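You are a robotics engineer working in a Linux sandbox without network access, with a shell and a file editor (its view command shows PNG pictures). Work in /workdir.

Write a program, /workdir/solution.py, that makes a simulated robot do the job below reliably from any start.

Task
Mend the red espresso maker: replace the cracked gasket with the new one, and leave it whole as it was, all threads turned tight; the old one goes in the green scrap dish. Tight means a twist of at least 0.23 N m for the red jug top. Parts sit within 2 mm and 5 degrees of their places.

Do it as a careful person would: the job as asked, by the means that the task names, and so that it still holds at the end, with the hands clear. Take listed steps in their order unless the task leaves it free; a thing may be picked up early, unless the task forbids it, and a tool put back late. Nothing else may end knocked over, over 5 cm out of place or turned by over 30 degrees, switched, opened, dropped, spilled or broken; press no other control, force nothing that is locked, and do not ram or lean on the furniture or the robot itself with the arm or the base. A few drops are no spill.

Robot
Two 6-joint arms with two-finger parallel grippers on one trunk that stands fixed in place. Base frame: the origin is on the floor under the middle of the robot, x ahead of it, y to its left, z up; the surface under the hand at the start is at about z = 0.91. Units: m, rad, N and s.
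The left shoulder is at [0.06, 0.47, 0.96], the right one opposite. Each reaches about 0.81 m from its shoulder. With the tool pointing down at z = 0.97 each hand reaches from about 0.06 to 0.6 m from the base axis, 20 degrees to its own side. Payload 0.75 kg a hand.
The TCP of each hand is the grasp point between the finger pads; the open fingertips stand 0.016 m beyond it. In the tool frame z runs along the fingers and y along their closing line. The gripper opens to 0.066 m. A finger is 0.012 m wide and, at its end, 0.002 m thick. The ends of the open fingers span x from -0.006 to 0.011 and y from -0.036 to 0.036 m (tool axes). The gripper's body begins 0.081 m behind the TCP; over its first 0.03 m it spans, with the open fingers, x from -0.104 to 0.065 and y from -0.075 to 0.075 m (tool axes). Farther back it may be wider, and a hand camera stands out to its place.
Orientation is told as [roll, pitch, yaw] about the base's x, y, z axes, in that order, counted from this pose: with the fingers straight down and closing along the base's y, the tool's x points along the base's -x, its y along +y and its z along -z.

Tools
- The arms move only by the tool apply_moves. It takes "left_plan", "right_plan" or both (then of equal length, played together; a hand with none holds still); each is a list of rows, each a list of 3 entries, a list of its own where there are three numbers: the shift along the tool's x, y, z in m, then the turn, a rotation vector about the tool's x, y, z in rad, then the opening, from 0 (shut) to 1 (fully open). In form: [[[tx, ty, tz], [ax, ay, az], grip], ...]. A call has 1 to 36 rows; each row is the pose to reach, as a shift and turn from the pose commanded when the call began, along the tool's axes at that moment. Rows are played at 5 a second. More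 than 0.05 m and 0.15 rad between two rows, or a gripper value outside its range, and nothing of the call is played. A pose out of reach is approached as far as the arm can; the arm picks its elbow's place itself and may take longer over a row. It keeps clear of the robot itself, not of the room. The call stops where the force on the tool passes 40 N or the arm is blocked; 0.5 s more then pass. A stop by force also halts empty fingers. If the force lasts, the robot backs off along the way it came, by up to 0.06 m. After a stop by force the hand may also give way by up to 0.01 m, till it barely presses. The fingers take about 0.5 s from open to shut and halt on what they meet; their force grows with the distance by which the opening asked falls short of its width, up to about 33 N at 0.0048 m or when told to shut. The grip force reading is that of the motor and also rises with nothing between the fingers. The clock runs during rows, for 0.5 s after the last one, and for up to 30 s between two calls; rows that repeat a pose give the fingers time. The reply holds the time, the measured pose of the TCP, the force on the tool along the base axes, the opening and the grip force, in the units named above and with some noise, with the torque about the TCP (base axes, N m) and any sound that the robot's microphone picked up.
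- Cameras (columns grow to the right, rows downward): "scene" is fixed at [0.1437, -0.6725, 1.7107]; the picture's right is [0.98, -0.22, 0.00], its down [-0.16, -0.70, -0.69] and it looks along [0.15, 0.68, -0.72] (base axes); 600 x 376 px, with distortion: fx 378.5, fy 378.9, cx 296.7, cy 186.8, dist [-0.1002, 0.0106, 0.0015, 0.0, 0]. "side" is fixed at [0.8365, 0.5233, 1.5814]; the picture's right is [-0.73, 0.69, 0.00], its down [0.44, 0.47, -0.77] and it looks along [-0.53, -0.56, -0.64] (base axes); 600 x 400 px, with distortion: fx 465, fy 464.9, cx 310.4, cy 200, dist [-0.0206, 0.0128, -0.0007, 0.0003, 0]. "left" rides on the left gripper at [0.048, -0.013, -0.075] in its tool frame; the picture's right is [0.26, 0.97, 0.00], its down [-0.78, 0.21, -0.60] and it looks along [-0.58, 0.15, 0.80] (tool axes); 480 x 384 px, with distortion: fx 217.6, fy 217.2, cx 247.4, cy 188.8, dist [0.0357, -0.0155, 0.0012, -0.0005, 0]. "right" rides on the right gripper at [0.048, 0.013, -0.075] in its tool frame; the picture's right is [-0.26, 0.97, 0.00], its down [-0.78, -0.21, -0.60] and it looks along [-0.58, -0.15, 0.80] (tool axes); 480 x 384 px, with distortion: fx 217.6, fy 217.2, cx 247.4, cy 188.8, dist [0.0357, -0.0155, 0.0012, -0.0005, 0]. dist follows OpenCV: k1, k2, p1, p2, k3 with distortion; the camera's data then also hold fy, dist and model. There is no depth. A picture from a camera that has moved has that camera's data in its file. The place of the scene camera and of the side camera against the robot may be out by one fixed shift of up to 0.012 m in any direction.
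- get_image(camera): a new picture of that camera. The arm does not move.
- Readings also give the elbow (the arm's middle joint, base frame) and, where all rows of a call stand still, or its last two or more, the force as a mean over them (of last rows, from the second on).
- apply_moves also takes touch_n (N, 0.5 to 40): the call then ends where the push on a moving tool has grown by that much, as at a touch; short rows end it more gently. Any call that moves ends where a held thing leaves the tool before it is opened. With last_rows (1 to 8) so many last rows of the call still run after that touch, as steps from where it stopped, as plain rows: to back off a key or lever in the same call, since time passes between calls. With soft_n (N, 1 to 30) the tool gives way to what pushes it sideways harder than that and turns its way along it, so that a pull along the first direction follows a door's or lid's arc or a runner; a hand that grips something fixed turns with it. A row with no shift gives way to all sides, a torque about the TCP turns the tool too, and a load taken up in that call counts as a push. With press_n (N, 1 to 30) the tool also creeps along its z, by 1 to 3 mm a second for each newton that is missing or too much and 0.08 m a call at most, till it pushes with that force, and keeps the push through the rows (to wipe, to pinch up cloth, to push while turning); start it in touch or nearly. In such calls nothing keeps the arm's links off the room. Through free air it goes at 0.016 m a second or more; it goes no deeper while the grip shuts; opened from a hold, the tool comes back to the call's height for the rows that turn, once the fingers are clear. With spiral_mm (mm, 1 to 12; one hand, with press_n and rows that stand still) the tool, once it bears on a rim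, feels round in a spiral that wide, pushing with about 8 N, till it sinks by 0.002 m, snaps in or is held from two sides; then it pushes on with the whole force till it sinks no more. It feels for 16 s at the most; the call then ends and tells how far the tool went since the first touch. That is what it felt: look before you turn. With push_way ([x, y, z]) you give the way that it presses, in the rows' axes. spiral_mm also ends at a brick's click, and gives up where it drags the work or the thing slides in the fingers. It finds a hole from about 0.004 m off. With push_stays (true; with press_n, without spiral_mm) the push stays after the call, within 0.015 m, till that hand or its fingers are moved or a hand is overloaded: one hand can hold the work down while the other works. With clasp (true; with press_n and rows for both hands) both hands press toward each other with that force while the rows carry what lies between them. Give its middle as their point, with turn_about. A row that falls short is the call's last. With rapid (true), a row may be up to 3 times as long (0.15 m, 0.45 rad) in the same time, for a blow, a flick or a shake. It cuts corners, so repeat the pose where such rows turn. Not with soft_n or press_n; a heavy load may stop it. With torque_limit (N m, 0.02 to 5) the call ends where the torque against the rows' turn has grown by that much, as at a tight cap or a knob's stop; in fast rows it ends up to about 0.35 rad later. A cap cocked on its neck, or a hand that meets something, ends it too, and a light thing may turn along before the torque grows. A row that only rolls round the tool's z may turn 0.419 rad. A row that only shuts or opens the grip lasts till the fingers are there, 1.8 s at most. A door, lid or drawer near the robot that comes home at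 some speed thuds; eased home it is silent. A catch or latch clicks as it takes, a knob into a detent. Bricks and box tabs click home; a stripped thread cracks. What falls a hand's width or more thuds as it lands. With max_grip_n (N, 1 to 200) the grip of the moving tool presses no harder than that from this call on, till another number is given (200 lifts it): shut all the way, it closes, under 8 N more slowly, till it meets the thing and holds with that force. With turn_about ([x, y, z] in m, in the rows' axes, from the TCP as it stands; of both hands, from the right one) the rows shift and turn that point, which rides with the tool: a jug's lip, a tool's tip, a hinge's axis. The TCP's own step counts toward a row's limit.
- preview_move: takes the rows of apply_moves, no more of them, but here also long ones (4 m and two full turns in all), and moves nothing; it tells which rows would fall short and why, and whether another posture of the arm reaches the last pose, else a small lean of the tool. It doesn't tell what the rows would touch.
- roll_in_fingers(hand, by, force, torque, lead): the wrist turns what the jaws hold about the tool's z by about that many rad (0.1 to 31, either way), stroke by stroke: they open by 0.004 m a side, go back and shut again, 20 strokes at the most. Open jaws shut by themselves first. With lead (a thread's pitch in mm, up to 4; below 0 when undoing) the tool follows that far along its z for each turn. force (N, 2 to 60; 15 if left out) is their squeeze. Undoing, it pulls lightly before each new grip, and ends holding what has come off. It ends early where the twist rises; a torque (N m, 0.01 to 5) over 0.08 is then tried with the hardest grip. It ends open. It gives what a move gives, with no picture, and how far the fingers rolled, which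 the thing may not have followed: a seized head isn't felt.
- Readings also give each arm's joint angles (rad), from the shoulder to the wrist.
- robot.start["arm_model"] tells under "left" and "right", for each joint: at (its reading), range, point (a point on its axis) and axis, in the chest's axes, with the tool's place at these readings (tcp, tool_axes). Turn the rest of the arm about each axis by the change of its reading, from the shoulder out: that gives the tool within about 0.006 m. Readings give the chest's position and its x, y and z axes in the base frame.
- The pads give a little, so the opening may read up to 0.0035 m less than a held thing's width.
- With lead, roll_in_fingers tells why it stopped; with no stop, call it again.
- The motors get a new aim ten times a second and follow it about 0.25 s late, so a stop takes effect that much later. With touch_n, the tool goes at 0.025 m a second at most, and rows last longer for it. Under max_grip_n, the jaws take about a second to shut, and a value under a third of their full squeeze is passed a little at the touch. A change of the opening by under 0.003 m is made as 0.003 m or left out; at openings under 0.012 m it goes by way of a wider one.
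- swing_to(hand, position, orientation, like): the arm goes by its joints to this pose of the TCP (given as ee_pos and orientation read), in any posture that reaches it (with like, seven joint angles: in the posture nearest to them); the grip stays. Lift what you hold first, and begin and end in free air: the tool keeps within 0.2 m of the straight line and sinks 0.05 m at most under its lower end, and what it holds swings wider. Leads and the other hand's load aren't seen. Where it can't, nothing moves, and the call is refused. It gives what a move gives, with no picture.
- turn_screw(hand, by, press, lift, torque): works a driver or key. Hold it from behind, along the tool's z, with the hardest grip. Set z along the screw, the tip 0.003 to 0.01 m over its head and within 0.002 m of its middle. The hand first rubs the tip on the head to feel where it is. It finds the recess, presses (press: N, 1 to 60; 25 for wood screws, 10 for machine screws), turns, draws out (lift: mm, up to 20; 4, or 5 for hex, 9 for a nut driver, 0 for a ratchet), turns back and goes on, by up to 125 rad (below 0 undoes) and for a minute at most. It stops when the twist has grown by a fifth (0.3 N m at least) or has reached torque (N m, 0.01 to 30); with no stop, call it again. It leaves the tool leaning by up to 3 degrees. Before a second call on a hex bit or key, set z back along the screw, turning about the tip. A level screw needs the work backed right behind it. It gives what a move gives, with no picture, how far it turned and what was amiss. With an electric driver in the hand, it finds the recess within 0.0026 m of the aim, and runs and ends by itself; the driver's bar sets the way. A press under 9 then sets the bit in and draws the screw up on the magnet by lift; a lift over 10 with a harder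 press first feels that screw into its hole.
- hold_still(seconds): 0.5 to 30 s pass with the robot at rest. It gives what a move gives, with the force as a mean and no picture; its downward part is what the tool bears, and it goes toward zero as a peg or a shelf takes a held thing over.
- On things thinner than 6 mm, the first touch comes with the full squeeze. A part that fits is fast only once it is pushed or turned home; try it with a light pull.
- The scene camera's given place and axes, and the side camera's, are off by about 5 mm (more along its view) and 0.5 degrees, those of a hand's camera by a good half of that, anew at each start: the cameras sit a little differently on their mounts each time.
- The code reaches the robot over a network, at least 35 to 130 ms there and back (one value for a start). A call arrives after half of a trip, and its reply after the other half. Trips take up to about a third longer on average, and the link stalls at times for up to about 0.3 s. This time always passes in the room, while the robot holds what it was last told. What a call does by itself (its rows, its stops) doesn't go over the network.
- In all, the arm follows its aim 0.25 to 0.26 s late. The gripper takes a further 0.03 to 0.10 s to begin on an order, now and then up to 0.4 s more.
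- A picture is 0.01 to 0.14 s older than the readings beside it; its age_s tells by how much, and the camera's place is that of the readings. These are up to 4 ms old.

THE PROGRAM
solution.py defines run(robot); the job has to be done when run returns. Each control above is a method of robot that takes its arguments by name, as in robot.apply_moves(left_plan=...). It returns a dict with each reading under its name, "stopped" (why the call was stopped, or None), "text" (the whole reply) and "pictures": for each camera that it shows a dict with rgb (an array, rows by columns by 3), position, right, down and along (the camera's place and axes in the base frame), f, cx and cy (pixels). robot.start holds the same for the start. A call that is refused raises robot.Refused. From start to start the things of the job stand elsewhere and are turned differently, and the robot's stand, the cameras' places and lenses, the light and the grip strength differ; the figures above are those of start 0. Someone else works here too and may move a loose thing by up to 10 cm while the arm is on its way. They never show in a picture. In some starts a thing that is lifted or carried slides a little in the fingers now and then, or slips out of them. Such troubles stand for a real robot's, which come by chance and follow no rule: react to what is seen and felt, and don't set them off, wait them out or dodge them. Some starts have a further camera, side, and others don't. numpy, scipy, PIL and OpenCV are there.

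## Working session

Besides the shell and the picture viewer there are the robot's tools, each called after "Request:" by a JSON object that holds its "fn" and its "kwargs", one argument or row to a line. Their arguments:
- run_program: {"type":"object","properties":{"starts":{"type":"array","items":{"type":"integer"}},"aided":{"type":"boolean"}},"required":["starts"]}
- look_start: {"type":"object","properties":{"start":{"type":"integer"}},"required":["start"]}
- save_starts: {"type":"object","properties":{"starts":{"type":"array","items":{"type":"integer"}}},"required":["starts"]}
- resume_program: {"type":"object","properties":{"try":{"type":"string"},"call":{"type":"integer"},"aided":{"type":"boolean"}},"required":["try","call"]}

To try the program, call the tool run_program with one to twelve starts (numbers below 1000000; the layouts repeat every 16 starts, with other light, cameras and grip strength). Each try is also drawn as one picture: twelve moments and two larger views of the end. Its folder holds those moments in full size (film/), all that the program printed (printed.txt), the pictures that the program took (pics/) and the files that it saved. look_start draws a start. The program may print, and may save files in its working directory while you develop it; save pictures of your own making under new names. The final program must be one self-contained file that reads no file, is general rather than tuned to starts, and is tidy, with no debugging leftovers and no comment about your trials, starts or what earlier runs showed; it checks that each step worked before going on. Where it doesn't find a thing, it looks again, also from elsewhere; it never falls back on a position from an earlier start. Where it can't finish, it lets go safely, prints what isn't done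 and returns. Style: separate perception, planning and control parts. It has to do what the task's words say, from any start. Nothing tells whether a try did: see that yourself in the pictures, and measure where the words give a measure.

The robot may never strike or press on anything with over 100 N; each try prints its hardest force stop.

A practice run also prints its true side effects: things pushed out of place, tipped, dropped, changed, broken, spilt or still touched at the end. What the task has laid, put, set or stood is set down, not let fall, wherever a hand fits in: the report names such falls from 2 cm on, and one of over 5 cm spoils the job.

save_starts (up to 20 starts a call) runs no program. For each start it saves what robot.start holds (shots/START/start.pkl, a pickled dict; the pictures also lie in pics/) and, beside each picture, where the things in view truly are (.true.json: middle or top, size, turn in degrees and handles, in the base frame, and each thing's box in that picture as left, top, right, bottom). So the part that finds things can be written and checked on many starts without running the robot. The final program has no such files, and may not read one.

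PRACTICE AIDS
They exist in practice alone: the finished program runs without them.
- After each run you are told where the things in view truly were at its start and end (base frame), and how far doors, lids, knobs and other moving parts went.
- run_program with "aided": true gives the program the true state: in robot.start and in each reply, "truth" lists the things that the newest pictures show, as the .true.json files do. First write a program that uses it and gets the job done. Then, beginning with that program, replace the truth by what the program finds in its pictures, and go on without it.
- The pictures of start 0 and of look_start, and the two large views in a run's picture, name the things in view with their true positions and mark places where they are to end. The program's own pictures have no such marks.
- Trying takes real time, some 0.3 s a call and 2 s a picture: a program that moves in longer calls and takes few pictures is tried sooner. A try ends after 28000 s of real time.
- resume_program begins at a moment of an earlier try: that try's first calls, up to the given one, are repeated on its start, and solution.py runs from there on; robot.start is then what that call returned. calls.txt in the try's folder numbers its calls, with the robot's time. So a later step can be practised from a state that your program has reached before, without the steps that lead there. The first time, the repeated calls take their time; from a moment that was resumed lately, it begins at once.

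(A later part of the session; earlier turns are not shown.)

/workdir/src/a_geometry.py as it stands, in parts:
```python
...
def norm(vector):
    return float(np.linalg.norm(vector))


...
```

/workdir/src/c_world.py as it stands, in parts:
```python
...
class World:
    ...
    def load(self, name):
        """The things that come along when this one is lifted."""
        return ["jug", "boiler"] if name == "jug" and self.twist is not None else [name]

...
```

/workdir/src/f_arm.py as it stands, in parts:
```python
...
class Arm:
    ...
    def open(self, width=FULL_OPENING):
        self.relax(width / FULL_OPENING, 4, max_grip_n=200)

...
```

View /workdir/pics/m.png

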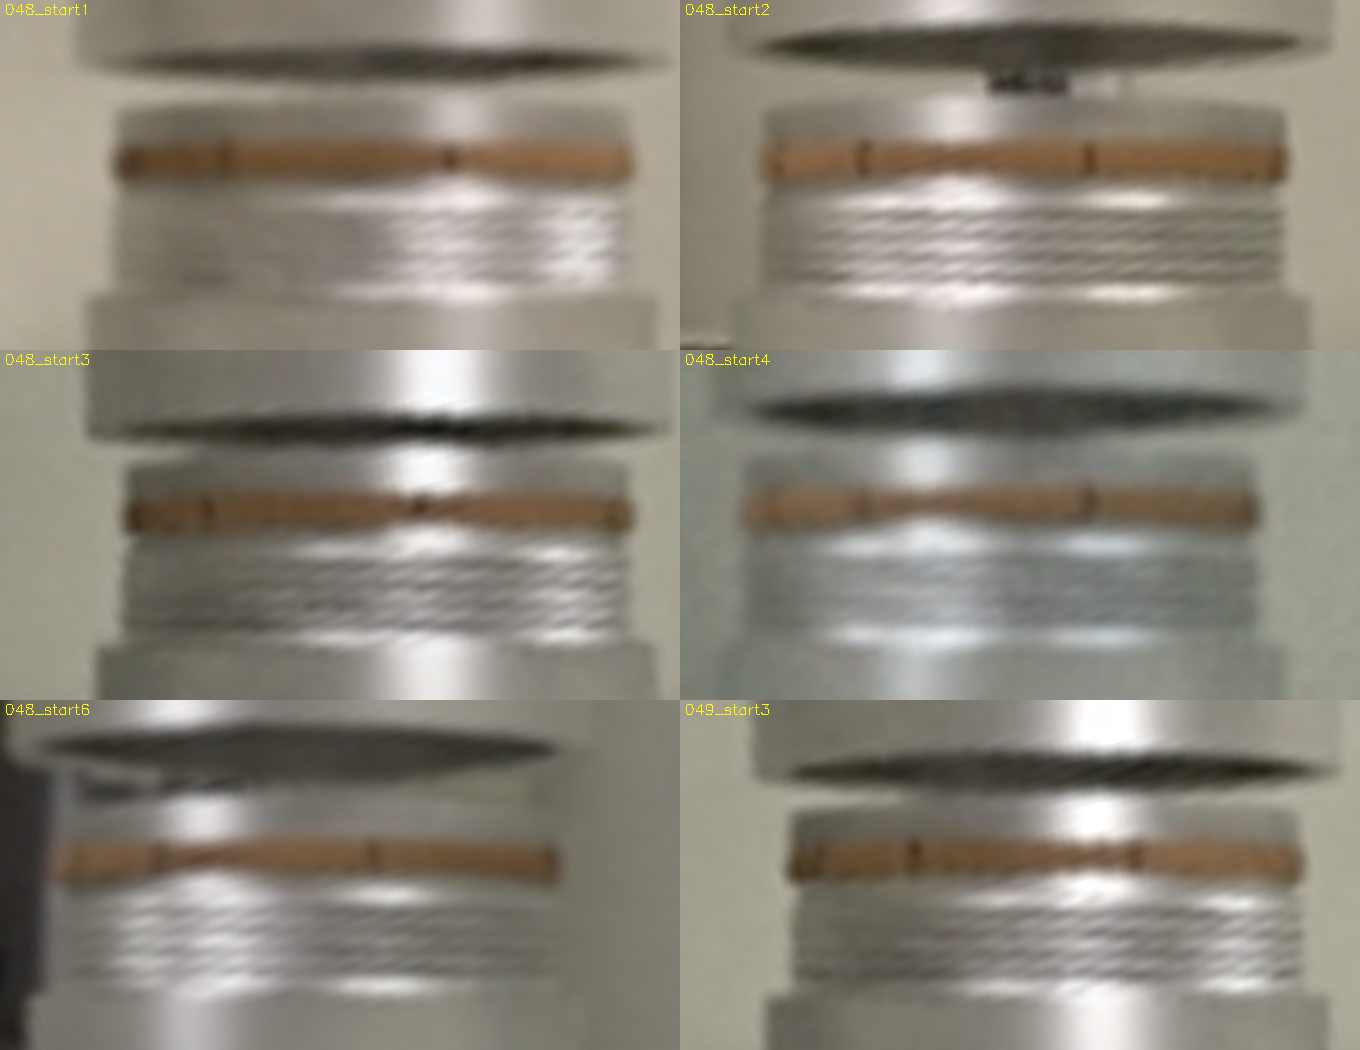

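```bash
cd /workdir; cat > dev/en.py <<'E'
import sys,glob,pickle,numpy as np,math,re
def rd(run): return sorted(glob.glob('/workdir/runs/%s*'%run),key=len)[0]
for run in sys.argv[1:]:
    L=pickle.load(open(rd(run)+'/log.pkl','rb')); rows=[]
    for n,name,k,r in L:
        T={t['name']:t for t in r.get('truth',[])}
        if 'red jug top' in T and 'two-cup boiler' in T:
            j,b=T['red jug top'],T['two-cup boiler']; a=math.radians(j['yaw'])
            ax=np.array(j['centre'][:2])+0.0113*np.array([math.cos(a),math.sin(a)])
            rows.append((n,name,(j['yaw']-b['yaw'])%360,j['foot_top_z'][0],(ax-b['centre'][:2])*1000,j['tilt'],b['yaw'],b['centre'][:2],[(k[:6],t['yaw'],t['centre']) for k,t in T.items() if 'plate' in k]))
    for i in range(1,len(rows)):
        if rows[i-1][3]>0.9665 and rows[i][3]<=0.9665 and np.linalg.norm(rows[i][4])<8:
            print(run)
            for r in rows[i-1:i+1]+rows[i+3:i+4]: print('   ',r[0],r[1][:5],'tw',r[2],'z',r[3],'off',r[4].round(1),'tilt',r[5],'b',r[6],r[7],r[8][:1])
E
python3 dev/en.py 049_start4 049_start3 049_start1 049_start11 048_start1 048_start2 048_start3 048_start4 048_start6 043_start1 043_start2 043_start5 043_start6 043_start11
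```

```text
049_start4
    168 apply tw 179.0 z 0.981 off [-1.3  0.5] tilt 0 b -161.0 [0.352, 0.217] [('filter', -116.0, [0.513, 0.45, 0.913])]
    169 apply tw 179.0 z 0.965 off [-0.3 -0.5] tilt 0 b -161.0 [0.351, 0.218] [('filter', -116.0, [0.513, 0.45, 0.913])]
    172 apply tw 179.0 z 0.965 off [ 0.7 -0.5] tilt 0 b -161.0 [0.351, 0.218] [('filter', -116.0, [0.513, 0.45, 0.913])]
049_start4
    413 apply tw 180.0 z 0.98 off [ 0.  -0.5] tilt 0 b -167.0 [0.337, 0.206] []
    414 apply tw 180.0 z 0.965 off [ 0.  -0.5] tilt 0 b -167.0 [0.337, 0.206] []
    417 apply tw 180.0 z 0.965 off [ 0.  -0.5] tilt 0 b -167.0 [0.337, 0.206] []
049_start3
    221 apply tw 178.0 z 0.981 off [ 0.6 -1.9] tilt 0 b -124.0 [0.432, 0.169] [('filter', -132.0, [0.338, 0.117, 0.913])]
    222 apply tw 178.0 z 0.965 off [-0.4 -0.9] tilt 0 b -124.0 [0.433, 0.169] [('filter', -132.0, [0.338, 0.117, 0.913])]
    225 apply tw 178.0 z 0.965 off [-0.4  0.1] tilt 0 b -124.0 [0.433, 0.169] [('filter', -132.0, [0.338, 0.117, 0.913])]
049_start3
    401 get_i tw 178.0 z 0.968 off [ 1.2 -3.5] tilt 1 b -121.0 [0.429, 0.171] [('filter', -132.0, [0.338, 0.117, 0.913])]
    402 apply tw 178.0 z 0.965 off [ 1.  -0.4] tilt 0 b -120.0 [0.429, 0.169] [('filter', -132.0, [0.338, 0.117, 0.913])]
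    405 get_i tw 178.0 z 0.965 off [ 1.  -0.4] tilt 0 b -120.0 [0.429, 0.169] [('filter', -132.0, [0.338, 0.117, 0.913])]
049_start1
    240 get_i tw 195.0 z 0.968 off [0.3 1. ] tilt 0 b -91.0 [0.379, 0.152] []
    241 apply tw 160.0 z 0.966 off [ 1.  -0.5] tilt 1 b -91.0 [0.379, 0.153] []
    244 apply tw 160.0 z 0.965 off [ 0.  -0.5] tilt 0 b -91.0 [0.38, 0.153] []
049_start1
    243 apply tw 160.0 z 0.968 off [1.  0.5] tilt 0 b -91.0 [0.38, 0.152] []
    244 apply tw 160.0 z 0.965 off [ 0.  -0.5] tilt 0 b -91.0 [0.38, 0.153] []
    247 swing tw 160.0 z 0.965 off [ 0.  -0.5] tilt 0 b -91.0 [0.38, 0.153] []
049_start11
    102 apply tw 177.0 z 0.967 off [ 0.2 -0.2] tilt 0 b 177.0 [0.31, 0.126] []
    103 apply tw 177.0 z 0.966 off [0.2 0.8] tilt 0 b 177.0 [0.311, 0.124] []
    106 apply tw 177.0 z 0.965 off [-0.8 -0.2] tilt 0 b 177.0 [0.312, 0.125] []
049_start11
    105 apply tw 177.0 z 0.967 off [-0.8  0.8] tilt 0 b 177.0 [0.311, 0.125] []
    106 apply tw 177.0 z 0.965 off [-0.8 -0.2] tilt 0 b 177.0 [0.312, 0.125] []
    109 swing tw 177.0 z 0.965 off [-0.8 -0.2] tilt 0 b 177.0 [0.312, 0.125] []
049_start11
    268 apply tw 170.0 z 0.974 off [ 0.2 -0.4] tilt 0 b -177.0 [0.31, 0.13] []
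    269 apply tw 170.0 z 0.965 off [ 0.2 -0.4] tilt 0 b -177.0 [0.31, 0.13] []
    272 swing tw 170.0 z 0.965 off [ 0.2 -0.4] tilt 0 b -177.0 [0.31, 0.13] []
048_start1
    372 apply tw 216.0 z 0.981 off [ 1.  -0.5] tilt 0 b -105.0 [0.387, 0.136] [('filter', -96.0, [0.387, 0.136, 0.974])]
    373 apply tw 215.0 z 0.965 off [ 0.1 -0.4] tilt 0 b -105.0 [0.387, 0.136] [('filter', -96.0, [0.387, 0.136, 0.974])]
    376 apply tw 215.0 z 0.965 off [ 0.1 -0.4] tilt 0 b -105.0 [0.387, 0.136] [('filter', -96.0, [0.387, 0.136, 0.974])]
048_start2
    25 get_i tw 0.0 z 0.968 off [ 0.1 -0.9] tilt 0 b -165.0 [0.358, 0.193] []
    26 apply tw 0.0 z 0.964 off [ 0.1 -0.9] tilt 0 b -165.0 [0.358, 0.192] []
    29 get_i tw 0.0 z 0.959 off [ 1.1 -0.9] tilt 0 b -165.0 [0.357, 0.193] []
048_start2
    132 apply tw 213.0 z 0.98 off [ 0.3 -3.6] tilt 0 b -157.0 [0.357, 0.197] [('filter', -157.0, [0.357, 0.197, 0.974])]
    133 apply tw 214.0 z 0.965 off [-0.7 -0.6] tilt 0 b -158.0 [0.357, 0.196] [('filter', -158.0, [0.357, 0.194, 0.974])]
    136 apply tw 214.0 z 0.965 off [ 0.3 -0.6] tilt 0 b -158.0 [0.357, 0.196] [('filter', -158.0, [0.357, 0.195, 0.974])]
048_start3
    257 apply tw 213.0 z 0.981 off [-0.5  0.7] tilt 0 b -105.0 [0.423, 0.168] [('filter', -105.0, [0.423, 0.167, 0.974])]
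    258 apply tw 213.0 z 0.965 off [-0.5 -0.3] tilt 1 b -105.0 [0.423, 0.168] [('filter', -105.0, [0.422, 0.168, 0.974])]
    261 apply tw 213.0 z 0.965 off [ 0.5 -0.3] tilt 0 b -105.0 [0.423, 0.168] [('filter', -105.0, [0.423, 0.168, 0.974])]
048_start4
    290 apply tw 211.0 z 0.98 off [ 0.1 -1.2] tilt 0 b -167.0 [0.356, 0.22] [('filter', -167.0, [0.356, 0.219, 0.974])]
    291 apply tw 212.0 z 0.965 off [-0.9 -0.2] tilt 1 b -168.0 [0.356, 0.22] [('filter', -167.0, [0.355, 0.22, 0.974])]
    294 apply tw 212.0 z 0.965 off [ 0.1 -1.2] tilt 0 b -168.0 [0.356, 0.22] [('filter', -167.0, [0.356, 0.22, 0.974])]
048_start6
    135 apply tw 256.0 z 0.98 off [-0.  -1.9] tilt 0 b -176.0 [0.341, 0.205] [('filter', -176.0, [0.341, 0.205, 0.974])]
    136 apply tw 256.0 z 0.965 off [-0.  -0.9] tilt 0 b -176.0 [0.34, 0.205] [('filter', -176.0, [0.34, 0.204, 0.974])]
    139 apply tw 256.0 z 0.965 off [ 1.  -0.9] tilt 0 b -176.0 [0.34, 0.205] [('filter', -176.0, [0.34, 0.204, 0.974])]
043_start1
    284 apply tw 214.0 z 0.98 off [ 0.8 -0.5] tilt 0 b -91.0 [0.379, 0.145] [('filter', -91.0, [0.38, 0.145, 0.974])]
    285 apply tw 214.0 z 0.965 off [-0.2 -0.5] tilt 0 b -91.0 [0.379, 0.145] [('filter', -90.0, [0.379, 0.145, 0.974])]
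    288 apply tw 214.0 z 0.965 off [ 0.8 -0.5] tilt 0 b -91.0 [0.379, 0.145] [('filter', -90.0, [0.379, 0.145, 0.974])]
043_start2
    25 get_i tw 0.0 z 0.967 off [ 1.1 -0.9] tilt 1 b -165.0 [0.356, 0.192] []
    26 apply tw 0.0 z 0.963 off [ 1.1 -0.9] tilt 0 b -165.0 [0.357, 0.192] []
    29 apply tw 0.0 z 0.959 off [ 0.1 -0.1] tilt 0 b -164.0 [0.357, 0.192] []
043_start2
    284 apply tw 213.0 z 0.98 off [0.8 1. ] tilt 1 b -160.0 [0.352, 0.192] [('filter', -158.0, [0.353, 0.192, 0.974])]
    285 apply tw 213.0 z 0.965 off [-1.2  0. ] tilt 1 b -160.0 [0.352, 0.193] [('filter', -158.0, [0.352, 0.193, 0.974])]
    288 apply tw 213.0 z 0.965 off [-0.2 -1. ] tilt 0 b -160.0 [0.352, 0.193] [('filter', -158.0, [0.353, 0.192, 0.974])]
043_start2
    377 get_i tw 16.0 z 0.967 off [ 0.9 -0.1] tilt 0 b -133.0 [0.359, 0.191] []
    378 apply tw 16.0 z 0.962 off [ 0.9 -0.1] tilt 0 b -133.0 [0.357, 0.19] []
    381 apply tw 16.0 z 0.959 off [-0.1  0.9] tilt 0 b -133.0 [0.358, 0.191] []
043_start5
    106 get_i tw 169.0 z 0.978 off [ 0.8 -0.7] tilt 1 b -83.0 [0.29, 0.074] []
    107 apply tw 169.0 z 0.965 off [-0.2 -0.7] tilt 0 b -83.0 [0.29, 0.075] []
    110 swing tw 169.0 z 0.965 off [-0.2  0.3] tilt 0 b -83.0 [0.29, 0.075] []
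043_start5
    336 apply tw 209.0 z 0.98 off [0.3 0.3] tilt 0 b -76.0 [0.287, 0.079] []
    337 apply tw 209.0 z 0.965 off [-0.7  0.3] tilt 0 b -76.0 [0.287, 0.079] []
    340 apply tw 209.0 z 0.965 off [0.3 0.3] tilt 0 b -76.0 [0.287, 0.079] []
043_start5
    389 apply tw 52.0 z 0.967 off [-0.   0.4] tilt 0 b -110.0 [0.286, 0.081] []
    390 apply tw 52.0 z 0.96 off [-0.   0.4] tilt 0 b -110.0 [0.285, 0.082] []
    393 apply tw 52.0 z 0.96 off [-0.   0.4] tilt 0 b -110.0 [0.285, 0.082] []
043_start6
    276 apply tw 214.0 z 0.98 off [-0.2 -0.9] tilt 1 b -175.0 [0.337, 0.201] [('filter', -174.0, [0.337, 0.201, 0.974])]
    277 apply tw 215.0 z 0.965 off [-0.2  0.1] tilt 0 b -176.0 [0.336, 0.201] [('filter', -174.0, [0.337, 0.202, 0.974])]
    280 apply tw 215.0 z 0.966 off [-0.2  0.1] tilt 0 b -176.0 [0.336, 0.201] [('filter', -174.0, [0.337, 0.202, 0.974])]
043_start6
    376 get_i tw 334.0 z 0.968 off [ 0.5 -0.2] tilt 0 b -121.0 [0.345, 0.202] []
    377 apply tw 334.0 z 0.963 off [ 0.5 -0.2] tilt 0 b -121.0 [0.345, 0.202] []
    380 apply tw 334.0 z 0.964 off [ 0.5 -0.2] tilt 0 b -121.0 [0.346, 0.201] []
043_start11
    277 apply tw 213.0 z 0.98 off [0.3 0.7] tilt 0 b -170.0 [0.314, 0.124] [('filter', -155.0, [0.314, 0.124, 0.974])]
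    278 apply tw 212.0 z 0.965 off [-0.6 -0.4] tilt 0 b -170.0 [0.314, 0.125] [('filter', -155.0, [0.314, 0.126, 0.974])]
    281 apply tw 212.0 z 0.965 off [-0.6 -0.4] tilt 0 b -170.0 [0.314, 0.125] [('filter', -155.0, [0.314, 0.125, 0.974])]
043_start11
    368 get_i tw 15.0 z 0.97 off [ 0.5 -0.4] tilt 0 b -154.0 [0.363, 0.392] []
    369 apply tw 15.0 z 0.965 off [ 0.5 -0.4] tilt 0 b -154.0 [0.363, 0.391] []
    372 get_i tw 15.0 z 0.959 off [ 0.5 -0.4] tilt 0 b -154.0 [0.362, 0.39] []
```

```bash
cd /workdir; cat > dev/en2.py <<'E'
import sys,glob,pickle,numpy as np,math,re
def rd(run): return sorted(glob.glob('/workdir/runs/%s*'%run),key=len)[0]
for run in sys.argv[1:]:
    L=pickle.load(open(rd(run)+'/log.pkl','rb')); out=[]; last=None
    for n,name,k,r in L:
        T={t['name']:t for t in r.get('truth',[])}
        if all(x in T for x in ('red jug top','two-cup boiler','filter plate')):
            j,b,p=T['red jug top'],T['two-cup boiler'],T['filter plate']
            if j['foot_top_z'][0]<0.985 and np.linalg.norm(np.array(j['centre'][:2])-b['centre'][:2])<0.02 and p['centre'][2]>0.96:
                s='tw%d z%d p(%d,%d)y%d t%d %s'%((j['yaw']-b['yaw'])%360,j['foot_top_z'][0]*1000-959,*((np.array(p['centre'][:2])-b['centre'][:2])*1000).round(),(p['yaw']-b['yaw']+180)%360-180,p['tilt'],(np.array(p['foot_top_z'])*1000-910).round().astype(int).tolist())
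                if s!=last: out.append('%d:%s'%(n,s)); last=s
    print(run); print('   '+'\n   '.join(out[-14:]))
E
python3 dev/en2.py 048_start1 048_start2 048_start3 048_start4 048_start6 043_start1 043_start2 043_start6 043_start11 043_start14 049_start4
```

```text
048_start1
   107:tw185 z23 p(1,0)y0 t0 [61, 67]
   360:tw215 z18 p(0,0)y9 t0 [61, 67]
   361:tw215 z17 p(0,0)y9 t0 [61, 67]
   362:tw216 z19 p(0,0)y9 t0 [61, 67]
   366:tw216 z21 p(0,0)y9 t0 [61, 67]
   367:tw215 z19 p(0,0)y9 t0 [61, 67]
   368:tw216 z20 p(0,0)y9 t0 [61, 67]
   369:tw216 z23 p(0,0)y9 t0 [61, 67]
   370:tw216 z17 p(0,0)y9 t0 [61, 67]
   371:tw216 z20 p(0,0)y9 t0 [61, 67]
   372:tw216 z22 p(0,0)y9 t0 [61, 67]
   373:tw215 z6 p(0,0)y9 t0 [61, 67]
   390:tw333 z4 p(0,0)y9 t0 [61, 67]
   402:tw87 z1 p(0,0)y9 t0 [61, 67]
048_start2
   97:tw204 z24 p(0,0)y0 t0 [61, 67]
   99:tw204 z25 p(0,0)y0 t0 [61, 67]
   126:tw214 z17 p(0,0)y0 t0 [61, 67]
   127:tw213 z22 p(0,0)y0 t0 [61, 67]
   129:tw213 z18 p(0,0)y0 t0 [61, 67]
   130:tw213 z20 p(0,0)y0 t0 [61, 67]
   132:tw213 z21 p(0,0)y0 t0 [61, 67]
   133:tw214 z6 p(0,-2)y0 t0 [61, 67]
   135:tw214 z6 p(0,-1)y0 t0 [61, 67]
   148:tw214 z6 p(0,-1)y1 t0 [61, 67]
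   149:tw328 z4 p(0,-1)y0 t0 [61, 67]
   163:tw84 z1 p(0,-1)y0 t0 [61, 67]
048_start3
   98:tw192 z21 p(0,1)y1 t0 [61, 67]
   248:tw213 z20 p(0,-1)y0 t0 [61, 67]
   249:tw213 z19 p(0,-1)y0 t0 [61, 67]
   251:tw213 z20 p(0,-1)y0 t0 [61, 67]
   253:tw213 z24 p(0,-1)y0 t0 [61, 67]
   254:tw213 z22 p(0,-1)y0 t0 [61, 67]
   255:tw213 z23 p(0,-1)y0 t0 [61, 67]
   256:tw213 z20 p(0,-1)y0 t0 [61, 67]
   257:tw213 z22 p(0,-1)y0 t0 [61, 67]
   258:tw213 z6 p(-1,0)y0 t1 [61, 67]
   260:tw213 z6 p(0,0)y0 t0 [61, 67]
   272:tw214 z6 p(0,0)y1 t0 [61, 67]
   273:tw326 z4 p(0,0)y1 t0 [61, 67]
   286:tw80 z1 p(0,0)y1 t0 [61, 67]
048_start4
   106:tw187 z23 p(0,-1)y0 t0 [61, 67]
   285:tw211 z21 p(0,-1)y0 t0 [61, 67]
   288:tw211 z22 p(0,-1)y0 t0 [61, 67]
   289:tw211 z21 p(0,-1)y0 t0 [61, 67]
   291:tw212 z6 p(-1,0)y1 t1 [61, 67]
   293:tw212 z6 p(0,0)y1 t0 [61, 67]
   306:tw212 z6 p(-1,0)y1 t0 [61, 67]
   307:tw327 z4 p(-1,0)y1 t0 [61, 67]
   320:tw82 z1 p(-1,-1)y1 t0 [61, 67]
   321:tw81 z1 p(-1,-1)y1 t0 [61, 67]
048_start6
   102:tw193 z24 p(0,0)y0 t0 [61, 67]
   103:tw193 z25 p(0,0)y0 t0 [61, 67]
   128:tw256 z25 p(0,0)y0 t0 [61, 67]
   130:tw256 z18 p(0,0)y0 t0 [61, 67]
   131:tw256 z17 p(0,0)y0 t0 [61, 67]
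   132:tw256 z20 p(0,0)y0 t0 [61, 67]
   134:tw256 z22 p(0,0)y0 t0 [61, 67]
   135:tw256 z21 p(0,0)y0 t0 [61, 67]
   136:tw256 z6 p(0,-1)y0 t0 [61, 67]
   151:tw256 z6 p(-1,-1)y0 t0 [61, 67]
   152:tw10 z4 p(0,-1)y0 t0 [61, 67]
   164:tw126 z1 p(0,0)y0 t0 [61, 67]
043_start1
   107:tw198 z22 p(1,0)y1 t0 [61, 67]
   276:tw214 z19 p(1,0)y0 t0 [61, 67]
   282:tw214 z21 p(1,0)y0 t0 [61, 67]
   285:tw214 z6 p(0,0)y1 t0 [61, 67]
   301:tw214 z6 p(0,0)y0 t0 [61, 67]
   302:tw317 z4 p(0,0)y1 t0 [61, 67]
   313:tw317 z3 p(1,0)y1 t0 [61, 67]
   314:tw59 z1 p(1,1)y1 t0 [61, 67]
   315:tw58 z1 p(1,0)y1 t0 [61, 67]
043_start2
   103:tw205 z23 p(0,0)y0 t0 [61, 67]
   105:tw205 z24 p(0,0)y0 t0 [61, 67]
   273:tw213 z19 p(1,0)y2 t0 [61, 67]
   276:tw213 z20 p(1,0)y2 t0 [61, 67]
   277:tw213 z19 p(1,0)y2 t0 [61, 67]
   278:tw213 z20 p(1,0)y2 t0 [61, 67]
   281:tw213 z21 p(1,0)y2 t0 [61, 67]
   285:tw213 z6 p(0,0)y2 t0 [61, 67]
   287:tw213 z6 p(1,-1)y2 t0 [61, 67]
   303:tw314 z4 p(1,0)y2 t0 [61, 67]
   314:tw314 z3 p(1,0)y2 t0 [61, 67]
   315:tw54 z1 p(1,0)y2 t0 [61, 67]
   316:tw55 z1 p(2,0)y3 t0 [61, 67]
043_start6
   105:tw204 z24 p(0,0)y0 t0 [61, 67]
   273:tw214 z20 p(0,0)y1 t0 [61, 67]
   276:tw214 z21 p(0,0)y1 t0 [61, 67]
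   277:tw215 z6 p(1,1)y2 t0 [61, 67]
   279:tw215 z7 p(1,1)y2 t0 [61, 67]
   294:tw215 z6 p(1,0)y2 t0 [61, 67]
   295:tw314 z4 p(1,0)y2 t0 [61, 67]
   307:tw54 z1 p(1,0)y2 t0 [61, 67]
   308:tw54 z1 p(1,0)y1 t0 [61, 67]
043_start11
   266:tw213 z18 p(0,0)y15 t0 [61, 67]
   269:tw213 z19 p(0,0)y15 t0 [61, 67]
   271:tw213 z18 p(0,0)y15 t0 [61, 67]
   272:tw213 z17 p(0,0)y15 t0 [61, 67]
   273:tw213 z21 p(0,0)y15 t0 [61, 67]
   274:tw213 z22 p(0,0)y15 t0 [61, 67]
   275:tw212 z22 p(0,0)y15 t0 [61, 67]
   276:tw213 z19 p(0,0)y15 t0 [61, 67]
   277:tw213 z21 p(0,0)y15 t0 [61, 67]
   278:tw212 z6 p(0,1)y15 t0 [61, 67]
   280:tw212 z6 p(0,0)y15 t0 [61, 67]
   293:tw213 z6 p(0,1)y15 t0 [61, 67]
   294:tw319 z4 p(0,1)y15 t0 [61, 67]
   306:tw63 z1 p(0,1)y15 t0 [61, 67]
043_start14
   345:tw215 z19 p(0,1)y9 t0 [61, 67]
   346:tw215 z18 p(0,1)y9 t0 [61, 67]
   348:tw215 z19 p(0,1)y9 t0 [61, 67]
   350:tw215 z20 p(0,1)y9 t0 [61, 67]
   352:tw215 z21 p(0,1)y9 t0 [61, 67]
   353:tw215 z6 p(0,0)y9 t0 [61, 67]
   369:tw215 z6 p(1,0)y9 t0 [61, 67]
   370:tw316 z4 p(1,0)y9 t0 [61, 67]
   389:tw60 z1 p(1,0)y9 t0 [61, 67]
   390:tw59 z1 p(1,0)y9 t0 [61, 67]
   402:tw59 z5 p(0,-1)y9 t1 [65, 72]
   405:tw59 z4 p(-1,-1)y9 t0 [65, 71]
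   406:tw59 z5 p(0,-1)y9 t0 [66, 71]
   407:tw59 z1 p(-1,0)y9 t0 [61, 67]
049_start4
   114:tw196 z24 p(0,0)y0 t0 [61, 67]
```

```bash
cd /workdir; cat src/d_chain.py
```

```text
# ----------------------------------------------------------------------------
# Planning: the arms' kinematics
# ----------------------------------------------------------------------------

JOINTS = [0, 1, 3, 4, 5, 6]
STIFFNESS = np.array([125.0, 280.0, 250.0, 95.0, 90.0, 11.0])
FAR_REACH, FULL_REACH = 0.592, 0.603


class Chain:
    """An arm's kinematics, from the model that the robot gives."""

    def __init__(self, start, hand):
        model = start["arm_model"][hand]
        chest = Pose(start["chest position"], squared_up(np.array(start["chest axes"]).T))
        self.zero = np.array(model["at"])[JOINTS]
        self.axes = unit(np.array(model["axis"])[JOINTS]) @ chest.R.T
        self.points = chest.outward(np.array(model["point"])[JOINTS])
        self.tool = chest @ Pose(model["tcp"], squared_up(np.array(model["tool_axes"]).T))
        self.limits = np.array(model["range"])[JOINTS]
        self.shoulder = self.points[1]
        tool, axes, points = self.links(np.zeros(6))
        self.sense = math.copysign(1, axes[0, 2])
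        self.upper_arm, self.forearm = norm(points[2] - points[1]), norm(points[4] - points[2])
        self.elbow_set = math.atan2(points[2, 0] - points[1, 0], points[2, 2] - points[1, 2])
        self.wrist = tool.inward(points[4])

    def links(self, q):
        """The tool's pose, and each joint's axis and a point on it."""
        R, shift, axes, points = np.eye(3), np.zeros(3), [], []
        for axis, point, angle in zip(self.axes, self.points, q - self.zero):
            axes.append(R @ axis)
            points.append(R @ point + shift)
            r = turn(axis * angle)
            shift = shift + R @ (point - r @ point)
            R = R @ r
        return Pose(shift, R) @ self.tool, np.array(axes), np.array(points)

    def pose(self, q):
        return self.links(q)[0]

    def jacobian(self, q):
        pose, axes, points = self.links(q)
        return pose, np.vstack([np.cross(axes, pose.p - points).T, axes.T])

    def solve(self, goal, q):
        """Joint angles near q for a pose, and by how much they miss it."""
        q, weight = np.array(q, float), np.repeat([1.0, 0.2], 3)
        for _ in range(60):
            pose, jacobian = self.jacobian(q)
            miss, jacobian = pose.step_to(goal) * weight, jacobian * weight[:, None]
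            if norm(miss) < 2e-6:
                break
            step = np.linalg.solve(jacobian.T @ jacobian + 2e-5 * np.eye(6), jacobian.T @ miss)
            q = np.clip(q + step * min(1, 0.3 / (np.abs(step).max() + 1e-12)), self.limits[:, 0], self.limits[:, 1])
        return q, norm(miss)

    def stretch(self, goal):
        """How far the wrist is from the shoulder at a pose."""
        return norm(goal.outward(self.wrist) - self.shoulder)

    def posture(self, goal, reach=FAR_REACH):
        """Joint angles for a pose, with the elbow up and well within the joints' ranges; None if there are none."""
        offset = goal.outward(self.wrist) - self.shoulder
        a, b, c = self.upper_arm, self.forearm, norm(offset)
        if not 0.22 < c < reach:
            return None
        swivel, lean = bearing(offset), math.acos(offset[2] / c)
        upper = lean - math.acos((a * a + c * c - b * b) / (2 * a * c)) - self.elbow_set
        fore = lean + math.acos((b * b + c * c - a * a) / (2 * b * c))
        hand = (turn(UP * swivel) @ turn([0, fore, 0])).T @ goal.R
        flip = math.copysign(1, hand[0, 2])
        q = np.array([swivel, upper, fore - upper, math.atan2(flip * hand[1, 2], flip * hand[0, 2]),
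                      flip * math.acos(np.clip(hand[2, 2], -1, 1)), math.atan2(flip * hand[2, 1], -flip * hand[2, 0])])
        q[[0, 3, 5]] *= self.sense
        return q if (q > self.limits[:, 0] + 0.15).all() and (q < self.limits[:, 1] - 0.15).all() else None

    def leaned(self, goal, reach=FAR_REACH):
        """The pose, with the tool leaning outward as far as it must to be reached."""
        axis = np.cross(heading(bearing(goal.p - self.shoulder)), UP)
        for angle in np.arange(0, 1.1, 0.04):
            pose = goal.swung(goal.p, axis * angle)
            if self.stretch(pose) < reach:
                break
        return pose

    def tucked(self, q, share):
        """The arm drawn up and back by a share of the way to its rest."""
        shoulder, elbow = share * (np.array([-0.35, 1.55]) - q[1:3])
        wrist = np.clip(q[4] - (shoulder + elbow) * math.cos(q[3]), -1.7, 2.05)
        return np.array([q[0], q[1] + shoulder, q[2] + elbow, q[3], wrist, q[5]])

    def give(self, q, force):
        """How far the commands must lie beyond the joints for the tool to press down with a force."""
        return -force * self.jacobian(q)[1][2] / STIFFNESS

    def load(self, q):
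        """The lever of the arm's own weight at each joint, roughly, in m."""
        pose, axes, points = self.links(q)
        masses = ((1, (points[1] + points[2]) / 2, 0.25), (2, points[3], 0.3), (4, pose.outward([0, 0, -0.11]), 0.45))
        lever = np.zeros(6)
        for last, centre, share in masses:
            lever[:last + 1] -= share * np.cross(axes[:last + 1], centre - points[:last + 1])[:, 2]
        return lever


JOINT_SCATTER = np.array([0.0010, 0.0013, 0.0022, 0.0016, 0.0022, 0.0014])


def best_joint_step(effect, miss):
    """A joint that is moved at all lands with some scatter, so only those move that are worth it."""
    options = []
    for code in range(1, 64):
        used = np.array([bool(code >> k & 1) for k in range(6)])
        step = np.zeros(6)
        step[used] = np.linalg.solve(effect[:, used].T @ effect[:, used] + np.eye(used.sum()) / 0.05 ** 2,
                                     effect[:, used].T @ miss)
        left = miss - effect @ step
        cost = (left ** 2).sum() + ((effect * JOINT_SCATTER * used) ** 2).sum() + norm(step / 0.05) ** 2
        options.append((max(np.abs(left).max(), 0.7), float(cost), code, step))
    return min(options)[3]
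```

```bash
cd /workdir; ls; ls src dev; wc -l src/*.py; ls runs | tail -5
```

```text
__pycache__
dev
pics
runs
shots
solution.py
src
start0
dev:
b1.py
b2.py
b3.py
base.py
ck.py
common.py
crank.py
e1.py
e10.py
e11.py
e12.py
e13.py
e14.py
e15.py
e16.py
e17.py
e18.py
e19.py
e2.py
e20.py
e21.py
e22.py
e23.py
e3.py
e4.py
e5.py
e6.py
e7.py
e8.py
e9.py
en.py
en2.py
f1.py
fq.py
gk.py
h1.py
hm.py
hm2.py
hook.py
hook2.py
j1.py
j2.py
k1.py
k2.py
kin.py
lay.py
lg.py
lib.py
loc.py
mk.sh
mont.py
ov.py
p1.py
p2.py
pl.py
pl2.py
r1.py
r2.py
r3.py
r4.py
s1.py
s2.py
s3.py
s4.py
s5.py
s6.py
show.sh
sp.py
src_explore
src_v1
surv0.pkl
surv1.pkl
surv10.pkl
surv11.pkl
surv12.pkl
surv13.pkl
surv14.pkl
surv15.pkl
surv2.pkl
surv3.pkl
surv4.pkl
surv5.pkl
surv6.pkl
surv7.pkl
surv8.pkl
surv9.pkl
sv.py
sv2.py
sv3.py
t1.py
t2.py
t3.py
t4.py
t5.py
t6.py
t7.py
t8.py
th.py
tj.py
tr.py
ts.py
tt.py
tw.py
v1.py
v2.py
v3.py
va.py
views.py
vw.py
world0.pkl
world1.pkl
world10.pkl
world11.pkl
world12.pkl
world13.pkl
world14.pkl
world15.pkl
world2.pkl
world3.pkl
world4.pkl
world5.pkl
world6.pkl
world7.pkl
world8.pkl
world9.pkl
x1.py
x2.py
x3.py
x4.py
x5.py
x6.py
x7.py
x8.py
zp.py
zt.py

src:
a_geometry.py
b_counter.py
c_things.py
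c_world.py
d_chain.py
e_plans.py
f_arm.py
g_hands.py
h_job.py
   149 src/a_geometry.py
   320 src/b_counter.py
   392 src/c_things.py
   211 src/c_world.py
   123 src/d_chain.py
   390 src/e_plans.py
   228 src/f_arm.py
   251 src/g_hands.py
   335 src/h_job.py
  2399 total
049_start11
049_start2
049_start3
049_start4
049_start6
```

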